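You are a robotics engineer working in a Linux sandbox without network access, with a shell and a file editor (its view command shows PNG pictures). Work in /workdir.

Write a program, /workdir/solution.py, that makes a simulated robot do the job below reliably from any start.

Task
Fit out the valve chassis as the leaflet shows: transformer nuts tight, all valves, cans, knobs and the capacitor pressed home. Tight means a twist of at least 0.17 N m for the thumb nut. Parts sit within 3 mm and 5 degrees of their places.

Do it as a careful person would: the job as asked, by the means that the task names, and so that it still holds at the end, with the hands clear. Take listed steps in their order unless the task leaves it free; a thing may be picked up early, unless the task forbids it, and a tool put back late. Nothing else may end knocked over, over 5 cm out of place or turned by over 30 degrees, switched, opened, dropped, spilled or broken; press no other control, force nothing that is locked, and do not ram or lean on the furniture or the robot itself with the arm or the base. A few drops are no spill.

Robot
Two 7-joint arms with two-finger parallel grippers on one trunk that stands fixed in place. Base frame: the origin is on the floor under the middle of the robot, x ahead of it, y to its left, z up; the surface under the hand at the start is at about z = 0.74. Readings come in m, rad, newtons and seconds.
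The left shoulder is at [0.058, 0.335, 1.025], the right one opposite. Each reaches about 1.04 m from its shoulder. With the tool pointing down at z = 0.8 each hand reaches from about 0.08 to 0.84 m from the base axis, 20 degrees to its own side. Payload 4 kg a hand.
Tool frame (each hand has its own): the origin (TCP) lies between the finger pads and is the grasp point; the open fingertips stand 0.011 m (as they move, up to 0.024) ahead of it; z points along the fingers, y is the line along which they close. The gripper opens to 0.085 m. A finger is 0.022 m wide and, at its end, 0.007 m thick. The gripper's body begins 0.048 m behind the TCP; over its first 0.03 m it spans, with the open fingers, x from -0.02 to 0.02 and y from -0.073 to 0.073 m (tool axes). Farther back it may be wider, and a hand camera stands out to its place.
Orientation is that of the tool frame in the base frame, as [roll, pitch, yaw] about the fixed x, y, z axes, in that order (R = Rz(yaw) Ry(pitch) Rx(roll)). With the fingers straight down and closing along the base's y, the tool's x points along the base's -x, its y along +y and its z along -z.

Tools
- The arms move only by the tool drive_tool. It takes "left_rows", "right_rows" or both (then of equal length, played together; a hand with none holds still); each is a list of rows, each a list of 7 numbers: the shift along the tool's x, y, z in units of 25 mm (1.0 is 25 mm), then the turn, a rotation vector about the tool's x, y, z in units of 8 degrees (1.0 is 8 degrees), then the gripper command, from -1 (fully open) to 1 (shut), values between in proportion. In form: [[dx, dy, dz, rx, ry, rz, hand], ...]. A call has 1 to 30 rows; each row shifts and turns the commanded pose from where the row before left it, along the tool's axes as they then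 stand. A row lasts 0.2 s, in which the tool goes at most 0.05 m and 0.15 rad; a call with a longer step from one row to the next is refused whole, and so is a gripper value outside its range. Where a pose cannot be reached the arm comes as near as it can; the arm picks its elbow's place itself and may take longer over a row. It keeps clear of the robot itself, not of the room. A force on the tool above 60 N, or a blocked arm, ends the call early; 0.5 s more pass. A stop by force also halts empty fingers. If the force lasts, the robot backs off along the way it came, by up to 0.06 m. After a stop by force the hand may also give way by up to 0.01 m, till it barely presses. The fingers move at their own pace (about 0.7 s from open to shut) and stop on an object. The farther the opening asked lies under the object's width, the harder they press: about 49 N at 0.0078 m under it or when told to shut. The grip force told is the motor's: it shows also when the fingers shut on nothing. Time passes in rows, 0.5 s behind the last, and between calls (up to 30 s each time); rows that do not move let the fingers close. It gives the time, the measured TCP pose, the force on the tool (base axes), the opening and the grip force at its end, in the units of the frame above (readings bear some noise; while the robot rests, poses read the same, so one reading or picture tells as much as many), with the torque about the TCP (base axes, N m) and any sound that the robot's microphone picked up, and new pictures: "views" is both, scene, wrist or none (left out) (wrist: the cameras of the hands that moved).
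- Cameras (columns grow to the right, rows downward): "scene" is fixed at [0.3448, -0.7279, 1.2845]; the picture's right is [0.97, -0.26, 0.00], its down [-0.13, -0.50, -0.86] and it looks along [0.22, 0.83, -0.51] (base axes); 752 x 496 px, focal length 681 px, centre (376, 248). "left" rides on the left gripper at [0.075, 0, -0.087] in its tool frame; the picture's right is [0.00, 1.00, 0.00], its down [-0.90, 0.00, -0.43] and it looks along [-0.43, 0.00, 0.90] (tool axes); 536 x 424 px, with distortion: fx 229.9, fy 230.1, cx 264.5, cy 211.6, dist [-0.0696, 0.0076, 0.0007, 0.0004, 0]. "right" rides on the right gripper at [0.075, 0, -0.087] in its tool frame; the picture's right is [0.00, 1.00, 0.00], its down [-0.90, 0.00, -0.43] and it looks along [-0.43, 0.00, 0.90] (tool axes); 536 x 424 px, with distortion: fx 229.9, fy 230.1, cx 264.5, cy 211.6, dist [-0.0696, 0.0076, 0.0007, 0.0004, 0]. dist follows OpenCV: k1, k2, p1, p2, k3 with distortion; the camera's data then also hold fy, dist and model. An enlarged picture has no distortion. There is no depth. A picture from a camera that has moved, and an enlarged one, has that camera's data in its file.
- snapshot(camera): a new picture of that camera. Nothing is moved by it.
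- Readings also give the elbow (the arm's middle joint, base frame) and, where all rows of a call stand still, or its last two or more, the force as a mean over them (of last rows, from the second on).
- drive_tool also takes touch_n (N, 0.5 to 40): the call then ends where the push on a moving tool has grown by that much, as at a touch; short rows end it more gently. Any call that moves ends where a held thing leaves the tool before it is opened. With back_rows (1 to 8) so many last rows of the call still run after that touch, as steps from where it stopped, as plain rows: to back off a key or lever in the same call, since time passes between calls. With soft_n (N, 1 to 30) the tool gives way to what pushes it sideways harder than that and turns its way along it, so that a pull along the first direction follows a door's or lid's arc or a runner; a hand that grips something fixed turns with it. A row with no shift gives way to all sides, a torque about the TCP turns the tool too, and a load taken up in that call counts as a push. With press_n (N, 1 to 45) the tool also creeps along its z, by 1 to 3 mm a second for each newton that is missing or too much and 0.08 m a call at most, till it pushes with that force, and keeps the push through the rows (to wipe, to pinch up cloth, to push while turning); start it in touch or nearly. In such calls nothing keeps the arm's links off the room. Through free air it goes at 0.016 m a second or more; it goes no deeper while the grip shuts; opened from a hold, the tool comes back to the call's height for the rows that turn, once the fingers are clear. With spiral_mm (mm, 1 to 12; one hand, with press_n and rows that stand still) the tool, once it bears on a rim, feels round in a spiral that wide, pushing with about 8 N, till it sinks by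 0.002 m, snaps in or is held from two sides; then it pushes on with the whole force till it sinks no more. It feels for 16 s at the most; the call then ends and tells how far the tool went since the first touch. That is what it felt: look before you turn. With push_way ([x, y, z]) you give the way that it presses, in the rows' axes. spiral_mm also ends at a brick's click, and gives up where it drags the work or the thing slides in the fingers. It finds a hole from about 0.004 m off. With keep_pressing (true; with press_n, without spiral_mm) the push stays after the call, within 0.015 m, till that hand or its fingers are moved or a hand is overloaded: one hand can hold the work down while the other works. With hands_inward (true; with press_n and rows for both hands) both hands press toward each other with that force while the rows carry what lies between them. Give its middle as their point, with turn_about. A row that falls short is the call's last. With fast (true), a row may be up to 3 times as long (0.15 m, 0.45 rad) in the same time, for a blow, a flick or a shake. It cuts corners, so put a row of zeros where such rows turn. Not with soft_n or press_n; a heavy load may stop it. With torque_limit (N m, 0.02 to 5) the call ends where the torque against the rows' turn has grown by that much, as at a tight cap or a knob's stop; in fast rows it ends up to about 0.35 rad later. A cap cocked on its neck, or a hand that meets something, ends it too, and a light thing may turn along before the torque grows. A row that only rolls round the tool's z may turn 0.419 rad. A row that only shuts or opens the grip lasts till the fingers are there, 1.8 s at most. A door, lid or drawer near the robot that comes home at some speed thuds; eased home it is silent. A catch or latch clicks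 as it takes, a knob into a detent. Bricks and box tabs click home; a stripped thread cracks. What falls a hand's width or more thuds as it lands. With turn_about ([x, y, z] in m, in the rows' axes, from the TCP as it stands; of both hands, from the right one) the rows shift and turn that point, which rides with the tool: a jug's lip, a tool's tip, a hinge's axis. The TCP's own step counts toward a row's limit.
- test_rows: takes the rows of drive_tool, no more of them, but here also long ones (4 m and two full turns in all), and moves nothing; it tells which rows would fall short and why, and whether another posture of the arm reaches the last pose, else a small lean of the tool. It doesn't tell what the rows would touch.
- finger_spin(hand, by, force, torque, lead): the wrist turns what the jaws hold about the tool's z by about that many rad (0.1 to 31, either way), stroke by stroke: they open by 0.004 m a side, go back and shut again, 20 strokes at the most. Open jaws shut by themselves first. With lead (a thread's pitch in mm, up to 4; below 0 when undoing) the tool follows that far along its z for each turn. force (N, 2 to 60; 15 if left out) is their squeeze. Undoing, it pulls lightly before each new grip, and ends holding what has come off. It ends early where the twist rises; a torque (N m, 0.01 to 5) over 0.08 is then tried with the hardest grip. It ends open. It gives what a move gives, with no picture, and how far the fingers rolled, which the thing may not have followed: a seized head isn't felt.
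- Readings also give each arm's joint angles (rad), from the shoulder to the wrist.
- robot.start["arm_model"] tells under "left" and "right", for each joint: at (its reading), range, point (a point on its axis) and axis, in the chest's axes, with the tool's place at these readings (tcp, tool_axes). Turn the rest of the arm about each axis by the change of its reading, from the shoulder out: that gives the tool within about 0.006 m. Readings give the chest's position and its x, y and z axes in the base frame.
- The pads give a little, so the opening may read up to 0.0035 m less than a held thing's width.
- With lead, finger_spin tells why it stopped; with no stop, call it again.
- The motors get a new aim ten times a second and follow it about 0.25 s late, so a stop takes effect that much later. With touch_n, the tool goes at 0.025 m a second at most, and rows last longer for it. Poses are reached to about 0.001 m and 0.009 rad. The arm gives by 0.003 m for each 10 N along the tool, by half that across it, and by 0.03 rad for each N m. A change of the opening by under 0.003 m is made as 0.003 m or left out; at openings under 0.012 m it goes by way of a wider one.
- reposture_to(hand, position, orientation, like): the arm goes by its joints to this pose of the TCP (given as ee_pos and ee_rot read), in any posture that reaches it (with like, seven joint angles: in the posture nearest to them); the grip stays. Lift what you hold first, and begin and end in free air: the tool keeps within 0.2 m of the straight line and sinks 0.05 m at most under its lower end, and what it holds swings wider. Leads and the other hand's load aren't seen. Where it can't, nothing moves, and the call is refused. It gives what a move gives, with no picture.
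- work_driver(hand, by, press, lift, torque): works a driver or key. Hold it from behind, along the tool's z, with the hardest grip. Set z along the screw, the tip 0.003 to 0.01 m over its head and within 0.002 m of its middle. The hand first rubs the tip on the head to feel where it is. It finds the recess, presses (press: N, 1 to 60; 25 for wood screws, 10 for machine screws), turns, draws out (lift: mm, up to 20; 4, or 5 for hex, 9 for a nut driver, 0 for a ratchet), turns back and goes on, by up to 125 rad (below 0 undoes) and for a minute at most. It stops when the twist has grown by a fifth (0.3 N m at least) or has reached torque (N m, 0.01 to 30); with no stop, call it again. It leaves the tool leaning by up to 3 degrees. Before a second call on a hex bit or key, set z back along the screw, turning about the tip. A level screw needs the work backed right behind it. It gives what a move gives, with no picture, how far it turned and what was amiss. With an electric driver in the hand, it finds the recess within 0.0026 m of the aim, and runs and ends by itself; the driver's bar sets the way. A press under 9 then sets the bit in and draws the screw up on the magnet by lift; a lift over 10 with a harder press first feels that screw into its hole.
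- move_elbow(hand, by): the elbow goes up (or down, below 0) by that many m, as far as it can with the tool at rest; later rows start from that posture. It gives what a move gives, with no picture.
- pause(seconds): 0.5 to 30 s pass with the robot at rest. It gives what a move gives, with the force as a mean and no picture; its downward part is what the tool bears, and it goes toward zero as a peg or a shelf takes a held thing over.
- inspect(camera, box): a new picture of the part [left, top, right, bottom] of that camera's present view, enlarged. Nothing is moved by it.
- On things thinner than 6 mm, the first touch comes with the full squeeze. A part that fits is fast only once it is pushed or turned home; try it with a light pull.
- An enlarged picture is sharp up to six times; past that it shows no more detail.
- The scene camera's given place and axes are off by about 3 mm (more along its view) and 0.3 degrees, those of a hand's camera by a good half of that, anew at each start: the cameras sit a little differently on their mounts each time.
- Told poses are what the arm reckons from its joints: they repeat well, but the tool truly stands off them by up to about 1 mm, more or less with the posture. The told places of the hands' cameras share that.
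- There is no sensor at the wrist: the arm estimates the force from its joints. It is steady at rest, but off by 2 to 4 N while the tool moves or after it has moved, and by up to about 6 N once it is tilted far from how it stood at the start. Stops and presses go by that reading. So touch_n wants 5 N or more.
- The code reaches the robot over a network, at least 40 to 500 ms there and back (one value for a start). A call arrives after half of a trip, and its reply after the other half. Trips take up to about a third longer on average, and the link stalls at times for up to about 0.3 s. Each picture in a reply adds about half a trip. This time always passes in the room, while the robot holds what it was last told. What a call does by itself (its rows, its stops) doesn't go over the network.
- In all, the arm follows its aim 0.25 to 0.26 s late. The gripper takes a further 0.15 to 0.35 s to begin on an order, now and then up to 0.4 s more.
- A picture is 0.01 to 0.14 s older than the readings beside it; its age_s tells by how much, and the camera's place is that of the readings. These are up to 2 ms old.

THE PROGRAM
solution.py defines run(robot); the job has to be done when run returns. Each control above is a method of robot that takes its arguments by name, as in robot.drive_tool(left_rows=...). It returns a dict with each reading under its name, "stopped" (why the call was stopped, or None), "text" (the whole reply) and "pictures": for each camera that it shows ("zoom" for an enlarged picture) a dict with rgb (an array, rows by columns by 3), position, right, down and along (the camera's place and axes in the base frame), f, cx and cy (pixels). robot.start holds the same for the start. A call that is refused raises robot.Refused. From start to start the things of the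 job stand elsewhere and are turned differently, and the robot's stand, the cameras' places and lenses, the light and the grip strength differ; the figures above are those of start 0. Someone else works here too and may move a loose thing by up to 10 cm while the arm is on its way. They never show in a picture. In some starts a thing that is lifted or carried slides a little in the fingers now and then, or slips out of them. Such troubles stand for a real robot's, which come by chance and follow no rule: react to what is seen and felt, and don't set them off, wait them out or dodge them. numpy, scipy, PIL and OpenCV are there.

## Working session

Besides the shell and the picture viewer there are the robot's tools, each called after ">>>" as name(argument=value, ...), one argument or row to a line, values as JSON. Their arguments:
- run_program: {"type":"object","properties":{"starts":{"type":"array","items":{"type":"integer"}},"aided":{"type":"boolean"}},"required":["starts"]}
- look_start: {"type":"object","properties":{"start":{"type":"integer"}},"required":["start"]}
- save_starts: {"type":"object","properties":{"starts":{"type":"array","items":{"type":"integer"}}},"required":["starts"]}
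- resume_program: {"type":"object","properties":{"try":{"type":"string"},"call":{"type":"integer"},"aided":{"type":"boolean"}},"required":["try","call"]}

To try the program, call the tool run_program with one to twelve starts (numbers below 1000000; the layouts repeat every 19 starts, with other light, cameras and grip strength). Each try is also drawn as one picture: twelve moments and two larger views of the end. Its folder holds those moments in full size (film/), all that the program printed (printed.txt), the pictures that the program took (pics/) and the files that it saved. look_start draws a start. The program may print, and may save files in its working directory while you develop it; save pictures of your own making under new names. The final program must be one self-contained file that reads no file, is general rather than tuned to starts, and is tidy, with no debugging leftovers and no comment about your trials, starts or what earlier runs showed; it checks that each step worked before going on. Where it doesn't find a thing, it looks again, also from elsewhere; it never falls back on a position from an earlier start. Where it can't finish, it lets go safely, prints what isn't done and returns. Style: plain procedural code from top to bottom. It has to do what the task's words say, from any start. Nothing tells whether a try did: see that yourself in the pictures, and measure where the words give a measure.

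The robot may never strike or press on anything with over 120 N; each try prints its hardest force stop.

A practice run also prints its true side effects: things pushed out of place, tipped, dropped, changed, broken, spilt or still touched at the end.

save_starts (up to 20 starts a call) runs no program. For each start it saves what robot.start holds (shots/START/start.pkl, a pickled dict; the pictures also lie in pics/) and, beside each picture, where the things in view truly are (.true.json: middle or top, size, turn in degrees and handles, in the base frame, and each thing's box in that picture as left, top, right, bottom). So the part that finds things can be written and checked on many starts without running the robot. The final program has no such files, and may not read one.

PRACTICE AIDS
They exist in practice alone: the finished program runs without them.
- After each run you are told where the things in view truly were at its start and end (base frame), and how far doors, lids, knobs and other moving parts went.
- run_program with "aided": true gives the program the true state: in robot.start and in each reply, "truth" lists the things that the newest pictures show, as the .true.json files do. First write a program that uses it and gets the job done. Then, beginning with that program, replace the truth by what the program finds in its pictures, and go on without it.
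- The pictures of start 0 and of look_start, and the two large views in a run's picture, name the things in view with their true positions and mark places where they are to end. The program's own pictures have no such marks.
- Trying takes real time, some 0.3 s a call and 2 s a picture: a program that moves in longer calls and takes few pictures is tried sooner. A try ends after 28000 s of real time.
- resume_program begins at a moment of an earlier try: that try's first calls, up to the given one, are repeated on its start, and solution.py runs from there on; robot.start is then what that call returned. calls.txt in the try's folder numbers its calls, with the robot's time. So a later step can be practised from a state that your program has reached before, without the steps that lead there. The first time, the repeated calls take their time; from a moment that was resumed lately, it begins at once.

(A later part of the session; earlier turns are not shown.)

View /workdir/tmp/m.png

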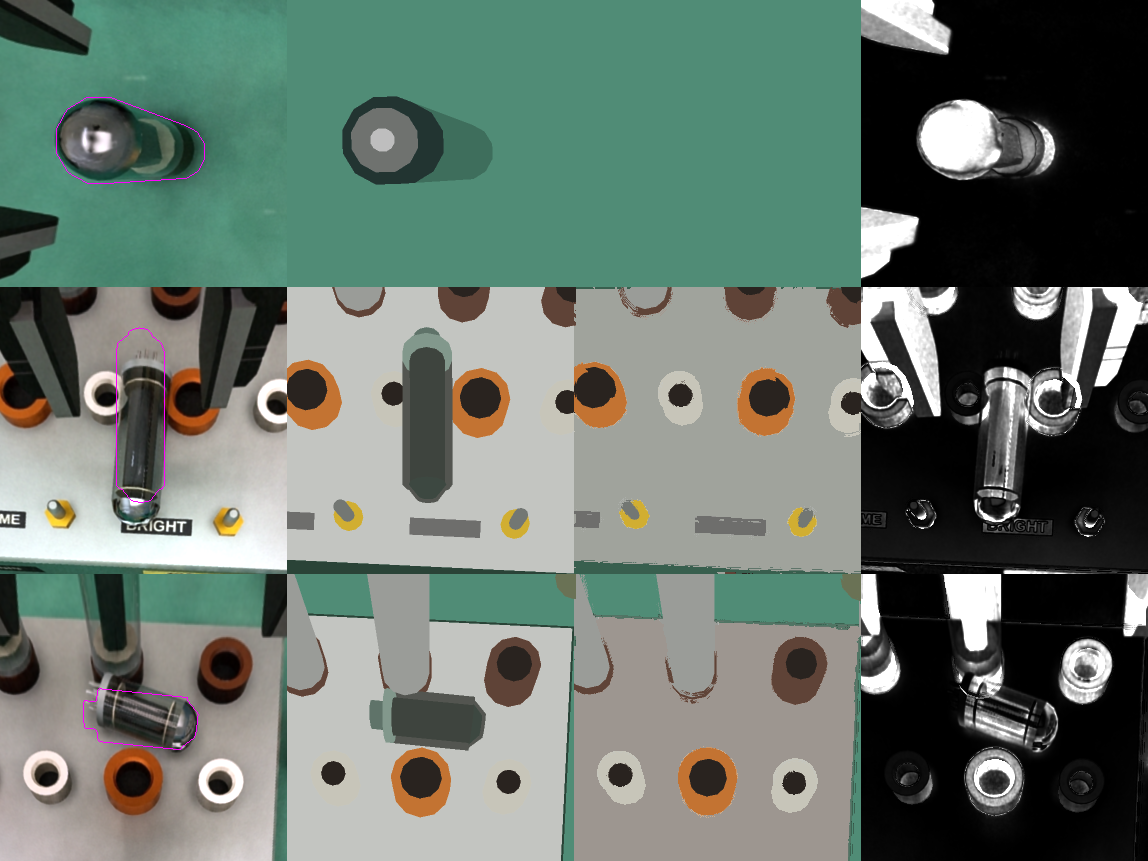

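```bash
cd /workdir; wc -l src/*.py; cat build.sh; cat src/10_head.py src/15_models.py
```

```text
   84 src/10_head.py
  149 src/15_models.py
  229 src/20_arm.py
  145 src/30_camera.py
  285 src/40_find.py
  107 src/50_look.py
  221 src/60_plan.py
  272 src/70_act.py
   67 src/90_run.py
 1559 total
#!/bin/bash
cd /workdir
if [ -n "$1" ]; then cat $(ls src/*.py | grep -v 90_run) "$@" > solution.py; else cat src/*.py > solution.py; fi
python3 -m py_compile solution.py
"""Fit out the valve chassis in the leaflet's order."""
from functools import cache
from itertools import combinations, islice, product
from types import SimpleNamespace

import cv2
import numpy as np
from scipy.optimize import least_squares, milp
from scipy.spatial.transform import Rotation

HANDS = ("left", "right")
OTHER = {"left": "right", "right": "left"}
SIDE = {"left": 1.0, "right": -1.0}
UP = np.array([0.0, 0.0, 1.0])
TABLE, FAR_EDGE = 0.74, 0.97
FULL_OPEN = 0.085
MAT = np.array([80.0, 140.0, 118.0])
CAMERA_AT = np.array([0.075, 0.0, -0.087])
CAMERA_AXES = np.array([[0.0, -0.903, -0.43], [1.0, 0.0, 0.0], [0.0, -0.43, 0.903]])
PICTURE_SIZE, FOCAL = np.array([536, 424]), 230
SHOULDER = {hand: np.array([0.058, 0.335 * SIDE[hand], 1.025]) for hand in HANDS}
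UPPER_ARM, FOREARM, WRIST_BACK = 0.4208, 0.3143, 0.3095
MAX_STRETCH, LOADED_STRETCH = 0.732, 0.705
USUAL_JOINTS = [0.0, 0.5, 0.0, 1.5, 0.0, 1.2, 0.0]
ARM_STIFFNESS, PRESS_SLANT, GRIP_SHARE = 1500, 0.33, 0.66
DETOUR = 12.0


class Trouble(Exception):
    """A step did not work out as it should."""


# ---------------------------------------------------------------- geometry

def unit(v):
    v = np.asarray(v, float)
    return v / np.linalg.norm(v)


def turn(vector):
    """Rotation matrix of a rotation vector."""
    x, y, z = vector
    angle = np.sqrt(x * x + y * y + z * z)
    if angle < 1e-12:
        return np.eye(3)
    k = np.array([[0, -z, y], [z, 0, -x], [-y, x, 0]]) / angle
    return np.eye(3) + np.sin(angle) * k + (1 - np.cos(angle)) * k @ k


def turn_vector(matrix):
    return Rotation.from_matrix(matrix).as_rotvec()


def yawed(angle):
    return turn([0.0, 0.0, angle])


def heading(angle):
    return np.array([np.cos(angle), np.sin(angle), 0.0])


def swing(a, b):
    """Rotation vector of the shortest turn from direction a to direction b."""
    axis = np.cross(a, b)
    size = np.linalg.norm(axis)
    return axis * (np.arctan2(size, a @ b) / size) if size > 1e-9 else np.zeros(3)


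def tool_axes(camera_side, pointing):
    """Tool orientation with the fingers along `pointing` and the camera toward `camera_side`."""
    z = unit(pointing)
    x = unit(camera_side - z * (camera_side @ z))
    return np.column_stack([x, np.cross(z, x), z])


def tip_ahead(opening):
    """How far the fingertips stand ahead of the TCP at this opening."""
    return np.sqrt(0.0575 ** 2 - (opening / 2 - 0.0057) ** 2) - 0.033



def lowest_tip(axes):
    """The point, in the tool frame, with which the shut fingers first touch a level surface."""
    return np.array([-0.011 * np.clip(axes[2, 0] / 0.1, -1, 1), 0, tip_ahead(0.0)])

# ---------------------------------------------------------------- what the things look like (mm, RGB)

def features(rgb):
    """Colours as two hue values and a brightness, all zero on the bench mat."""
    def raw(colour):
        red, green, blue = np.moveaxis(np.asarray(colour, np.float32), -1, 0)
        total = red + green + blue + 30
        return np.stack([10 * (red - green) / total, 10 * (blue - green) / total, np.log(total)], -1)
    return raw(rgb) - raw(MAT)


def band(low, high, radius, colour, at=(0, 0), taper=1.0, glass=False):
    """A round piece of a shape, from `low` to `high` along the shape's axis."""
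    angles = np.arange(12) * np.pi / 6
    return prism(low, high, 1.02 * radius * np.column_stack([np.cos(angles), np.sin(angles)]), colour, at, taper, glass)


def block(low, high, size, colour, at=(0, 0)):
    corners = np.tile([[1, 1], [-1, 1], [-1, -1], [1, -1]], (3, 1))
    return prism(low, high, corners * size / 2, colour, at, 1.0, False)


def prism(low, high, outline, colour, at, taper, glass):
    points = np.vstack([np.column_stack([outline + at, [low] * 12]), np.column_stack([outline * taper + at, [high] * 12])])
    return points, [*features(colour).tolist(), 1.0], glass


def shape(pieces, length, radius=0.0, count=0, pins=0.0, dome=0.0):
    """A kind of thing. Its frame lies at the middle of its length, with z from its base to its top."""
    points = (np.array([piece[0] for piece in pieces]) - [0, 0, length / 2]) / 1000
    return SimpleNamespace(points=points, colours=np.array([piece[1] for piece in pieces]),
                           glass=np.array([piece[2] for piece in pieces]),
                           length=length / 1000, radius=radius / 1000, count=count, pins=pins / 1000, dome=dome / 1000)


def valve(length, radius, count, pins, base, base_colour):
    tint, dome = (31, 59, 47), length - 0.6 * radius
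    return shape([band(base, dome, radius, tint, glass=True), band(dome, length, 0.9 * radius, tint, taper=0.5, glass=True),
                  band(0, 6.5, pins, (95, 115, 105)), band(6.5, base, radius, base_colour),
                  band(base, dome, 0.7 * radius, (62, 68, 62)), band(dome, length - 1.5, 0.75 * radius, (62, 73, 66), taper=0.5)],
                 length, radius, count, pins, dome=radius)


def upright_valve(length, radius):
    return shape([band(0, length - radius, radius, (62, 110, 92), glass=True), band(length - radius, length - 3, radius, (35, 52, 50)),
                  band(length - 3, length - 1, 0.72 * radius, (112, 115, 112)), band(length - 1, length, 0.25 * radius, (190, 190, 190))], length)


def rack(size, holes):
    return shape([block(0, 15, size, RACK_SIDE), block(15, 15.1, size, WOOD),
                  *[band(15.1, 15.2, radius, (85, 65, 45), (x, y)) for x, y, radius in holes]], 15)


BLACK, YELLOW, CREAM, STEEL = (12, 15, 12), (210, 175, 50), (225, 220, 187), (115, 119, 115)
BRASS, WOOD, ALUMINIUM, BLUE = (180, 148, 36), (225, 190, 120), (196, 198, 194), (29, 63, 130)
RACK_SIDE, CHASSIS_SIDE = (66, 57, 26), (43, 68, 56)
BACKDROPS = np.column_stack([features([MAT, WOOD, ALUMINIUM]), np.zeros(3)])
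PLATE, RING_TOP, PLATE_SIZE = 45, 54, (298, 158)
STUDS, SHAFTS, LABELS = ((-108, 0), (-108, 52)), ((20, -57), (100, -57)), ((-14, -60), (66.5, -60))
SOCKETS = {"capacitor": (16.4, 10.6, (58, 85, 165), [(-108, -54)]),
           "large valve": (16.9, 11.2, (55, 55, 53), [(-38, 52)]),
           "tall valve": (11.9, 7.8, (95, 67, 55), [(20, 52), (70, 52), (120, 52)]),
           "small valve": (10.2, 5.3, (200, 198, 186), [(-40, -2), (40, -2), (120, -2)]),
           "coil can": (13.4, 9.2, (195, 115, 50), [(0, -2), (80, -2)])}
RINGS = [(at, outer, inner, colour) for outer, inner, colour, places in SOCKETS.values() for at in places]
RACK_HOLES = {"small rack": [(-65, 0, 8), (-5, 0, 8), (60, 0, 9.5)],
              "large rack": [(-55, 30, 5.5), (0, 30, 5.5), (55, 30, 5.5), (-85, -30, 10), (-25, -30, 6.8), (30, -30, 6.8), (85, -30, 6.8)]}
LANDMARKS = ([(*at, RING_TOP) for at, *_ in RINGS] + [(*at, PLATE) for at in SHAFTS + LABELS]
             + [(x * PLATE_SIZE[0] / 2, y * PLATE_SIZE[1] / 2, PLATE) for x in (-1, 1) for y in (-1, 1)])
LEAFLET_WIDTH, LEAFLET_SLANT, LEAFLET_LEAN = 0.411, 0.3, np.radians(30)
FLAT_PARTS, CANS = ("transformer", "nut", "knob"), ("capacitor", "screening can", "coil can")
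USUAL_FIT = {"small valve": 0.72, "tall valve": 0.74, "large valve": 0.73, "screening can": 0.76}
SIZES = {"chassis": (300, 160), "small rack": (190, 60), "large rack": (230, 120), "transformer": (52, 72)}
SHAPES = {
    "chassis": shape([block(0, PLATE, SIZES["chassis"], CHASSIS_SIDE), block(PLATE, PLATE + 0.1, PLATE_SIZE, ALUMINIUM),
                      *[block(PLATE + 0.1, PLATE + 0.2, (34, 8), (110, 110, 108), at) for at in LABELS],
                      *[band(PLATE, RING_TOP, outer, colour, at) for at, outer, inner, colour in RINGS],
                      *[band(RING_TOP, RING_TOP + 0.1, inner, (42, 36, 32), at) for at, outer, inner, colour in RINGS],
                      *[band(PLATE, 91, 2.5, STEEL, at) for at in STUDS],
                      *[band(PLATE, 48, 6.5, YELLOW, at) for at in SHAFTS], *[band(48, 60.5, 3, STEEL, at) for at in SHAFTS]], 0),
    "leaflet": shape([(np.array([[x, y, z] for x, z in [(0, 0), (150, 260), (200, 0)] * 4 for y in (-205, 205)]), [*features((175, 172, 165)).tolist(), 1.0], False)], 0),
    "small rack": rack(SIZES["small rack"], RACK_HOLES["small rack"]),
    "large rack": rack(SIZES["large rack"], RACK_HOLES["large rack"]),
    "transformer": shape([block(0.1, 35, SIZES["transformer"], (12, 27, 18)), block(35, 35.1, SIZES["transformer"], (52, 72, 55)),
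                          block(35.1, 37, (44, 24), YELLOW),
                          *[band(low, low + 0.1, 3.8, BLACK, (0, y)) for low in (0, 35.1) for y in (-26, 26)]], 37, 26, 1),
    "nut": shape([band(0.1, 13, 12.8, (95, 90, 30)), band(0, 0.1, 12.8, BRASS), band(13, 13.1, 12.8, BRASS),
                  band(-0.1, 0, 2.8, (40, 35, 15)), band(13.1, 13.2, 2.8, (40, 35, 15))], 13, 12.8, 2),
    "capacitor": shape([band(0, 6.5, 7, (65, 105, 90)), band(6.5, 64.5, 15.5, BLUE), band(64.5, 65, 13, (35, 65, 56))],
                       65, 15.5, 1, 8),
    "large valve": valve(89, 15.5, 1, 9, 26, (60, 44, 37)),
    "tall valve": valve(73, 11, 3, 6, 10, (130, 152, 140)),
    "small valve": valve(51, 9.5, 3, 5, 10, (130, 152, 140)),
    "screening can": shape([band(0, 0.1, 11, BLACK), band(0.1, 58, 13, (31, 37, 35)), band(58, 58.9, 7, (130, 140, 132)),
                            band(58.9, 59, 4, BLACK)], 59, 13, 3),
    "coil can": shape([band(0, 6.5, 6, (65, 105, 85)), band(6.5, 54.5, 13, (105, 66, 23)), band(54.5, 56, 3, BLACK)], 56, 13, 2, 7),
    "knob": shape([band(0, 0.1, 3.5, (60, 60, 50)), band(0.1, 16, 12.8, (107, 115, 86)), band(16, 16.9, 12, CREAM),
                   band(16.9, 17, 8, YELLOW)], 17, 12.8, 2),
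}
# Seen from above, an upright part's side mirrors what it stands on and its top mirrors the lamps.
UPRIGHT = {kind: upright_valve(1000 * model.length, 1000 * model.radius) for kind, model in SHAPES.items() if model.dome}
UPRIGHT["screening can"] = shape([band(0, 58, 13, (16, 38, 30), glass=True), band(58, 58.1, 13, (50, 52, 50)),
                                  band(58.1, 58.9, 6.7, (215, 215, 215)), band(58.9, 59, 4.2, (55, 55, 55))], 59)
UPRIGHT["capacitor"] = shape([band(6.5, 64.5, 15.5, BLUE), band(64.5, 65, 13, (175, 175, 180))], 65)
PARTS = [kind for kind, model in SHAPES.items() if model.count]

# The leaflet's steps: each kind with its places on the chassis and the height of its base there.
LEAFLET = [("transformer", [(-108, 26)], PLATE), ("nut", STUDS, 80),
           *[(kind, SOCKETS[kind][3], 47.5) for kind in ("capacitor", "large valve", "tall valve", "small valve")],
           ("screening can", SOCKETS["small valve"][3], 46.5), ("coil can", SOCKETS["coil can"][3], 47.5), ("knob", SHAFTS, 50.5)]
STEPS = [(kind, (*at, base + 500 * SHAPES[kind].length)) for kind, places, base in LEAFLET for at in places]


def thing(kind, centre, axes):
    return SimpleNamespace(kind=kind, centre=np.array(centre, float), axes=axes, fit=-1.0)


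def spot_on(item, x, y, z):
    """A point given in mm in a thing's frame."""
    return item.centre + np.array([x, y, z]).T @ item.axes.T / 1000


def solids_of(item):
    """A thing as boxes (three half sizes) and cylinders (radius and half length), each with its centre and axes."""
    model = SHAPES[item.kind]
    if item.kind == "chassis":
        posts = [(at, outer, RING_TOP) for at, outer, *_ in RINGS] + [(at, 2.5, 91) for at in STUDS] + [(at, 3, 60.5) for at in SHAFTS]
        return ([(spot_on(item, 0, 0, PLATE / 2), item.axes, np.array([*SIZES["chassis"], PLATE]) / 2000)]
                + [(spot_on(item, *at, top / 2), item.axes, np.array([radius, top / 2]) / 1000) for at, radius, top in posts])
    if item.kind == "leaflet":
        axes = item.axes @ turn([0, LEAFLET_LEAN, 0])
        return [(item.centre + axes @ [0.15, 0, LEAFLET_SLANT / 2], axes, np.array([0.3, LEAFLET_WIDTH + 0.01, LEAFLET_SLANT]) / 2)]
    if item.kind in SIZES:
        return [(item.centre, item.axes, np.array([*SIZES[item.kind], 1000 * model.length]) / 2000)]
    return [(item.centre, item.axes, np.array([model.radius, model.length / 2]))]


def clearance(points, solids):
    """The least distance of these points from the solids; below 0 inside one."""
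    least = 1.0
    for centre, axes, half in solids:
        local = np.abs((points - centre) @ axes)
        if len(half) == 2:
            local = np.column_stack([np.hypot(local[:, 0], local[:, 1]), local[:, 2]])
        beyond = local - half
        least = min(least, (np.linalg.norm(np.maximum(beyond, 0), axis=1) + np.minimum(beyond.max(1), 0)).min())
    return least
```

```bash
cd /workdir; cat src/20_arm.py src/30_camera.py
```

```text
# ---------------------------------------------------------------- arms

def pose_of(job, hand):
    return np.array(job.now[hand + "_ee_pos"]), Rotation.from_euler("xyz", job.now[hand + "_ee_rot"]).as_matrix()


def apart(a, b):
    """The distance and the angle between two poses."""
    return np.linalg.norm(a[0] - b[0]), np.arccos(np.clip((np.trace(a[1].T @ b[1]) - 1) / 2, -1, 1))


def shifted(pose, by):
    return pose[0] + by, pose[1]


def backed_off(pose, distance):
    return shifted(pose, -distance * pose[1][:, 2])


def posture(hand, pose):
    """Stretch, wrist bend, wrist roll and forward tilt of the upper arm at a pose, with the elbow uppermost."""
    reach = pose[0] - WRIST_BACK * pose[1][:, 2] - SHOULDER[hand]
    stretch = np.linalg.norm(reach)
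    line, span = reach / stretch, min(max(stretch, 0.12), UPPER_ARM + FOREARM - 1e-4)
    along = (UPPER_ARM ** 2 - FOREARM ** 2 + span ** 2) / (2 * span)
    elbow = along * line + np.sqrt(UPPER_ARM ** 2 - along ** 2) * unit(UP - line * line[2])
    x, y, z = unit(reach - elbow) @ pose[1]
    return stretch, np.arctan2(np.hypot(x, y), z), np.arctan2(-y, x), np.arccos(line[2]) - np.arccos(along / UPPER_ARM)


def strain(hand, *poses):
    """0 for easy poses, growing toward the arm's limits; above 1 they are not to be used."""
    return max(max(0.0, (stretch - 0.68) / (MAX_STRETCH - 0.68), (0.34 - stretch) / 0.06, (bend - 1.7) / 0.25, (0.7 - bend) / 0.35,
                   (abs(roll) - 2.4) / 0.45, (0.38 - tilt) / 0.2) for stretch, bend, roll, tilt in (posture(hand, pose) for pose in poses))


def within_reach(hand, pose, kind=None):
    """The pose, drawn in toward the shoulder if the arm, holding a part of this kind, would be overstretched."""
    reach = pose[0] - WRIST_BACK * pose[1][:, 2] - SHOULDER[hand]
    most = LOADED_STRETCH if kind == "transformer" else MAX_STRETCH
    share = min(1.0, np.sqrt(most ** 2 - reach[2] ** 2) / np.linalg.norm(reach[:2]))
    return shifted(pose, (share - 1) * reach * [1, 1, 0])


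@cache
def gripper_points(opening):
    """Points all over the hand at this opening, in the tool frame."""
    gap, tip = 500 * opening, 1000 * tip_ahead(opening)
    boxes = [(-11, 11, gap, gap + 7, tip - 4, tip, 6),
             *[(-11, 11, gap, gap + 10.4 + 0.4 * back, tip - back, tip - back, 7) for back in (7, 13, 20, 27, 34)],
             (-15, 15, gap + 7, gap + 28, tip - 46, tip - 39, 10), (-18, 18, gap + 10, 0.7 * gap + 40, -37, -37, 12),
             (-20, 20, 0, 0.4 * gap + 53, -52, -52, 14), (-20, 20, 0, 73, -75, -75, 14), (-55, 100, 0, 18, -83, -83, 18),
             (-55, 100, 0, 38, -120, -100, 26), (-45, 80, 0, 48, -170, -140, 32), (-45, 45, 0, 45, -330, -220, 55)]
    points = np.vstack([np.stack(np.meshgrid(*[np.linspace(low, high, int(np.ceil((high - low) / box[6])) + 1)
                                               for low, high in np.reshape(box[:6], (3, 2))]), -1).reshape(-1, 3) for box in boxes])
    return np.vstack([points, points * [1, -1, 1]]) / 1000


def hand_points(pose, opening, hold=None):
    """Points all over the hand, and over what it holds, in the base frame."""
    points = gripper_points(round(opening, 3))
    if hold:
        points = np.vstack([points, hold.centre + SHAPES[hold.kind].points.reshape(-1, 3)[::3] @ hold.axes.T])
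    return pose[0] + points @ pose[1].T


def hand_solids(job, hand, pose):
    """A hand at a pose, with what it holds, as solids."""
    boxes = [((0, 0, -5), (15, 500 * job.now[hand + "_width"] + 28, 29)), ((0, 0, -55), (20, 73, 25)),
             ((22, 0, -125), (78, 48, 45)), ((0, 0, -250), (45, 80))]
    solids = [(pose[0] + pose[1] @ centre / 1000, pose[1], np.array(half) / 1000) for centre, half in boxes]
    return solids + (solids_of(carried(job.hold[hand], pose)) if job.hold[hand] else [])


def obstacles(job, without=None):
    """The solids of all that is known to stand on or round the bench."""
    surroundings = [(np.array([0.6, job.wall + 0.5, 1.0]), np.eye(3), np.array([1.0, 0.5, 1.0])),
                    (np.array([FAR_EDGE + 0.5, 0.0, TABLE]), np.eye(3), np.array([0.5, 1.0, 0.08]))]
    return surroundings + [solid for item in fixtures(job) + job.loose if item is not without for solid in solids_of(item)]


def room_at(solids, poses, opening, hold=None):
    """The least gap between a hand at these poses and the solids or the bench."""
    points = np.vstack([hand_points(pose, opening, hold) for pose in poses])
    return min(clearance(points, solids), points[:, 2].min() - TABLE)


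def line_to(start, goal, step=0.045):
    """Poses, a row apart, along a straight line."""
    distance, angle = apart(start, goal)
    spin = turn_vector(goal[1] @ start[1].T)
    count = int(np.ceil(max(distance / step, angle / 0.13, 1)))
    return [(start[0] + (goal[0] - start[0]) * share, turn(spin * share) @ start[1]) for share in np.arange(1, count + 1) / count]


def arc_to(hand, start, goal, roll):
    """Poses, a row apart, with the wrist going straight and rolling, from `roll` on, the way round that it can."""
    lean = swing(start[1][:, 2], goal[1][:, 2])
    twist = turn_vector((turn(lean) @ start[1]).T @ goal[1])[2]
    wrist, last_wrist = backed_off(start, WRIST_BACK)[0], backed_off(goal, WRIST_BACK)[0]

    def at(share):
        axes = turn(lean * share) @ start[1] @ yawed(twist * share)
        return wrist + (last_wrist - wrist) * share + WRIST_BACK * axes[:, 2], axes

    rolls = np.unwrap([roll] + [posture(hand, at(share))[2] for share in np.linspace(0, 1, 9)])
    twist -= 2 * np.pi * np.round(rolls[-1] / (2 * np.pi))
    fine = [at(share) for share in np.linspace(0, 1, 21)]
    count = int(np.ceil(max(1, *(20 * max(np.divide(apart(a, b), (0.047, 0.14))) for a, b in zip(fine, fine[1:])))))
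    return [at(share) for share in np.arange(1, count + 1) / count]


def route(job, hand, goal, other_pose):
    """The lowest way to a pose that keeps the hand and its load clear of everything, the other hand included."""
    start, hold = job.aim[hand], job.hold[hand]
    solids = obstacles(job) + hand_solids(job, OTHER[hand], other_pose)
    opening = max(job.now[hand + "_width"], job.opening[hand])
    roll = SIDE[hand] * job.now[hand + "_joint angles"][6]
    lowest, highest = sorted((start[0][2], goal[0][2]))
    ways = []
    for back, aside in ((0, 0), (0.08, 0), (0, 0.06), (0.16, 0), (0.08, 0.12)):
        for height in (lowest, *(highest + np.array([0, 0.025, 0.05, 0.08, 0.12]))):
            lifts = [np.array([-back * (pose[0][0] > 0.6), aside * SIDE[hand], max(height - pose[0][2], 0)]) for pose in (start, goal)]
            first, last = (within_reach(hand, shifted(pose, lift), hold and hold.kind) if lift.any() else pose
                           for pose, lift in zip((start, goal), lifts))
            across = arc_to(hand, first, last, roll)
            path = line_to(start, first) * (first is not start) + across + line_to(last, goal) * (last is not goal)
            checked = [pose for a, b in zip([start] + path, path) for pose in line_to(a, b, 0.024)
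                       if min(np.linalg.norm((pose[0] - end[0])[:2]) for end in (start, goal)) > 0.003]
            ways.append((room_at(solids, [first, last] + checked, opening, hold), path))
            if ways[-1][0] > 0.013:
                return path
    return max(ways, key=lambda way: way[0])[1]


def rows_along(start, poses, opening):
    grip = float(np.clip(1 - 2 * opening / FULL_OPEN, -1, 1))
    rows = []
    for (position, axes), (next_position, next_axes) in zip([start] + poses, poses):
        shift, spin = (next_position - position) @ axes / 0.025, turn_vector(axes.T @ next_axes) / np.radians(8)
        rows.append([*shift.tolist(), *spin.tolist(), grip])
    return rows


def padded(paths):
    count = max(len(poses) for poses in paths.values())
    return {hand: poses + poses[-1:] * (count - len(poses)) for hand, poses in paths.items()}


def drive(job, paths, **options):
    """Run one hand, or both together, through lists of poses. Tells why they stopped early, if they did."""
    paths = padded(paths)
    rows = {hand + "_rows": rows_along(job.aim[hand], poses, job.opening[hand]) for hand, poses in paths.items()}
    for first in range(0, max(map(len, rows.values())), 30):
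        job.now = job.robot.drive_tool(**{name: each[first:first + 30] for name, each in rows.items()}, views="none", **options)
        if job.now["stopped"]:
            break
    for hand, poses in paths.items():
        measured = pose_of(job, hand)
        distance, angle = apart(poses[-1], measured)
        trust = 1.0 if job.now["stopped"] or "press_n" in options or distance > 0.0025 or angle > 0.02 else 0.3
        job.aim[hand] = (poses[-1][0] + trust * (measured[0] - poses[-1][0]),
                         turn(trust * turn_vector(measured[1] @ poses[-1][1].T)) @ poses[-1][1])
    for hand, hold in job.hold.items():
        if hold and (job.now[hand + "_width"] < 0.008 or "left the tool" in (job.now["stopped"] or "")):
            job.hold[hand] = None
            raise Trouble(f"the {hold.kind} slipped out of the fingers")
    return job.now["stopped"]


def glide(job, hand, goal, **options):
    """A short straight move; in small steps where it is to end at a touch."""
    return drive(job, {hand: line_to(job.aim[hand], goal, 0.005 if "touch_n" in options else 0.045)}, **options)


def would_meet(job, paths):
    """Whether the two hands would come close to each other if they went their ways together."""
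    left, right = padded(paths).values()
    first, second = paths
    return any(clearance(hand_points(a, FULL_OPEN, job.hold[first]), hand_solids(job, second, b)) < 0.03
               for a, b in zip(left[2:-1], right[2:-1]))


def parked(hand):
    return np.array([0.44, 0.46 * SIDE[hand], 0.98]), tool_axes(heading(0), -UP)


def untangle(job, hand):
    """Bring an arm whose shoulder has swung over back to its usual posture, with the elbow up."""
    swivel, tilt, twist = job.now[hand + "_joint angles"][:3]
    if tilt < 0 or max(abs(swivel), abs(twist)) > 1.7:
        drive(job, {hand: route(job, hand, shifted(parked(hand), 0.02 * UP), job.aim[OTHER[hand]])})
        job.now = job.robot.reposture_to(hand=hand, position=job.now[hand + "_ee_pos"], orientation=job.now[hand + "_ee_rot"], like=USUAL_JOINTS)
        job.aim[hand] = pose_of(job, hand)


def travel(job, goals):
    """Bring hands to their poses through free air: together, or in the order given where they would meet."""
    for _ in range(3):
        due = [hand for hand, goal in goals.items() if np.max(np.divide(apart(job.aim[hand], goal), (0.004, 0.03))) > 1]
        if not due:
            return
        for hand in due:
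            untangle(job, hand)
        others = [job.aim[OTHER[due[0]]], goals[due[0]]]
        paths = {hand: route(job, hand, goals[hand], other) for hand, other in zip(due, others)}
        for group in [{hand: paths[hand]} for hand in due] if len(due) == 2 and would_meet(job, paths) else [paths]:
            if drive(job, group):
                raise Trouble("an arm was stopped on its way")
    if any(apart(job.aim[hand], goal)[0] > 0.01 for hand, goal in goals.items()):
        raise Trouble("an arm did not get where it should")


def send(job, hand, goal):
    """One hand goes to a pose while the other gets out of its way."""
    travel(job, {OTHER[hand]: parked(OTHER[hand]), hand: goal})


def set_grip(job, hand, opening):
    job.opening[hand] = opening
    drive(job, {hand: [job.aim[hand]]})
    return job.now[hand + "_width"]


def let_go(job, hand, slack):
    job.hold[hand] = None
    set_grip(job, hand, min(job.now[hand + "_width"] + slack, FULL_OPEN))


# ---------------------------------------------------------------- pictures

def project(view, points):
    local = (np.asarray(points) - view.position) @ view.axes
    return local[..., :2] / np.maximum(local[..., 2:], 0.01) * view.focal + view.centre


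def back_project(view, pixels, height):
    """Where the rays through these pixels meet a level plane."""
    pixels = np.asarray(pixels, float)
    rays = np.concatenate([(pixels - view.centre) / view.focal, np.ones(pixels.shape[:-1] + (1,))], -1) @ view.axes.T
    return view.position + rays * ((height - view.position[2]) / rays[..., 2:])


def remount(view, mount):
    """Set a view's camera by the measured error of its mount."""
    view.position = view.told_position + view.told_axes @ mount[:3]
    view.axes = view.told_axes @ turn(mount[3:])
    return view


def make_view(picture, hand, mount):
    """A picture with its camera, its light evened out so that the bench mat has a standard green all over."""
    rgb = cv2.GaussianBlur(picture["rgb"].astype(np.float32), (0, 0), 0.7)
    sample = cv2.resize(rgb, None, fx=0.25, fy=0.25, interpolation=cv2.INTER_AREA)
    red, green, blue = np.moveaxis(sample, -1, 0)
    mat = (green > 1.35 * red) & (green > blue) & (blue > red) & (green > 35)
    light = np.tile(MAT.astype(np.float32), sample.shape[:2] + (1,))
    if mat.mean() > 0.04:
        blur = 0.25 * picture["f"] * 0.035 / (picture["position"][2] - TABLE)
        weight = (cv2.erode(mat.astype(np.float32), np.ones((3, 3))) * (green / 140) ** 2)[..., None]
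        usual = np.percentile(sample[mat], 70, axis=0)
        light = (cv2.GaussianBlur(sample * weight, (0, 0), blur) + 0.02 * usual) / (cv2.GaussianBlur(weight, (0, 0), blur)[..., None] + 0.02)
    told = np.column_stack([picture["right"], picture["down"], picture["along"]])
    view = SimpleNamespace(hand=hand, image=features(rgb * cv2.resize(MAT / light, rgb.shape[1::-1])), focal=picture["f"],
                           centre=np.array([picture["cx"], picture["cy"]]) - 0.5,
                           told_position=np.array(picture["position"]), told_axes=Rotation.from_matrix(told).as_matrix())
    return remount(view, mount)


def margin_in(view, points):
    """How many pixels inside the picture these points lie."""
    pixels = project(view, points)
    return np.minimum(pixels, np.array(view.image.shape[1::-1]) - 1 - pixels).min(-1)


def top_view(view, spot, half, scale):
    """The picture redrawn as if its camera looked straight down: at the height of `spot` it is a map of `scale` px/m."""
    def lens(camera):
        return np.array([[camera.focal, 0, camera.centre[0]], [0, camera.focal, camera.centre[1]], [0, 0, 1]])

    size = 2 * np.round(np.broadcast_to(half, 2) * scale).astype(int) + 1
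    top = SimpleNamespace(position=view.position, axes=np.diag([1.0, -1.0, -1.0]), focal=scale * (view.position[2] - spot[2]),
                          centre=size // 2 - (spot - view.position)[:2] * [scale, -scale])
    warp = lens(view) @ view.axes.T @ top.axes @ np.linalg.inv(lens(top))
    shrink = view.focal / top.focal
    source = cv2.GaussianBlur(view.image, (0, 0), 0.4 * shrink) if shrink > 1.5 else view.image
    flags = cv2.INTER_LINEAR | cv2.WARP_INVERSE_MAP
    top.image = cv2.warpPerspective(source, warp, tuple(size.tolist()), flags=flags)
    top.seen = cv2.warpPerspective(np.ones(source.shape[:2], np.float32), warp, tuple(size.tolist()), flags=flags) > 0.99
    return top


def draw(view, canvas, item):
    """Paint a thing as the camera would see it; the fourth channel marks its outline."""
    model = UPRIGHT[item.kind] if item.kind in UPRIGHT and item.axes[2, 2] > 0.9 else SHAPES[item.kind]
    pixels = np.round(8 * project(view, item.centre + model.points @ item.axes.T)).astype(np.int32)
    eye = (view.position - item.centre) @ item.axes[:, 2]
    distance = np.maximum(model.points[:, 0, 2] - eye, eye - model.points[:, -1, 2])
    foot = item.centre[2] - (model.radius if is_lying(item) else model.length / 2)
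    seen_through = BACKDROPS[np.searchsorted([0.005, 0.03], foot - TABLE)]
    for i in np.argsort(-distance - model.glass, kind="stable"):
        cv2.fillConvexPoly(canvas, cv2.convexHull(pixels[i]), (model.colours[i] + model.glass[i] * seen_through).tolist(), shift=3)


def render(view, items):
    """What a top view would show of these things on the bare mat."""
    rows, columns = view.image.shape[:2]
    fine = SimpleNamespace(position=view.position, axes=view.axes, focal=2 * view.focal, centre=2 * view.centre + 0.5)
    canvas = np.zeros((2 * rows, 2 * columns, 4), np.float32)
    for item in sorted(items, key=lambda item: (item.kind in PARTS, -np.linalg.norm(item.centre - view.position))):
        draw(fine, canvas, item)
    return cv2.resize(canvas, (columns, rows), interpolation=cv2.INTER_AREA)


def template(top, item, border):
    """A thing alone as a top view would show it, and the pixel of that small picture's corner."""
    pixels = project(top, item.centre + SHAPES[item.kind].points.reshape(-1, 3) @ item.axes.T)
    corner = np.floor(pixels.min(0)).astype(int) - border
    columns, rows = np.ceil(pixels.max(0)).astype(int) - corner + 1 + border
    window = SimpleNamespace(position=top.position, axes=top.axes, focal=top.focal, centre=top.centre - corner,
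                             image=np.empty((rows, columns)))
    return render(window, [item]), corner


def set_background(top, items):
    """Prepare a top view for matching, given the things known to be there. Their shades and edges may be a little off."""
    known = render(top, items)[..., :3].copy()
    for colour in features([WOOD, ALUMINIUM, RACK_SIDE, CHASSIS_SIDE]):
        plain = top.seen & (np.abs(known - colour).sum(-1) < 0.01)
        if plain.sum() > 200:
            known[plain] = colour + np.clip(np.median(top.image[plain], axis=0) - colour, -0.8, 0.8)
    image = np.where(top.seen[..., None], top.image, known)
    top.known, top.rest = known.copy(), ((image - known) ** 2).sum(-1)
    slack = int(np.ceil(0.001 * top.focal / (top.position[2] - TABLE)))
    for shift, axis in product((-slack, slack), (0, 1)) if items else ():
        beside = np.roll(known, shift, axis)
        rest = ((image - beside) ** 2).sum(-1)
        better = rest < top.rest
        top.known[better], top.rest[better] = beside[better], rest[better]
    top.stack = np.dstack([2 * (image - top.known), (top.known ** 2 - image ** 2).sum(-1)])
    return top


def peak(scores):
    """Column and row of the best score, and the fraction of a pixel by which the true peak lies off them."""
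    y, x = np.add(np.unravel_index(scores[1:-1, 1:-1].argmax(), np.subtract(scores.shape, 2)), 1)
    lines = scores[y, x - 1:x + 2], scores[y - 1:y + 2, x]
    return x, y, np.array([np.clip((a - c) / min(2 * (a - 2 * b + c), -1e-6), -0.5, 0.5) for a, b, c in lines])


def match(top, item, reach):
    """Slide a thing by up to `reach` to where it and a clean margin round it explain a top view best.

    Its fit is 1 at best, and 0 where it explains nothing."""
    scale = top.focal / (top.position[2] - item.centre[2])
    border, span = int(round(0.004 * scale)), int(np.ceil(reach * scale))
    picture, corner = template(top, item, border)
    rows, columns = picture.shape[:2]
    low = np.maximum(corner - span, 0)
    window = np.s_[low[1]:max(corner[1] + rows + span, 0), low[0]:max(corner[0] + columns + span, 0)]
    found = thing(item.kind, item.centre, item.axes)
    if min(np.subtract(top.rest[window].shape, (rows, columns))) < 2:
        return found
    body = picture[..., 3]
    margin = cv2.dilate(body, cv2.getStructuringElement(cv2.MORPH_ELLIPSE, (2 * border + 1,) * 2)) - body
    scores = cv2.matchTemplate(top.stack[window], picture, cv2.TM_CCORR) - cv2.matchTemplate(top.rest[window], margin, cv2.TM_CCORR)
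    x, y, fraction = peak(scores)
    under = np.s_[low[1] + y:low[1] + y + rows, low[0] + x:low[0] + x + columns]
    contrast = picture[..., :3] - top.known[under] * picture[..., 3:]
    found.centre = back_project(top, project(top, item.centre) + low + (x, y) + fraction - corner, item.centre[2])
    found.fit = float(scores[y, x] / ((contrast ** 2).sum() + 1e-6))
    return found
```

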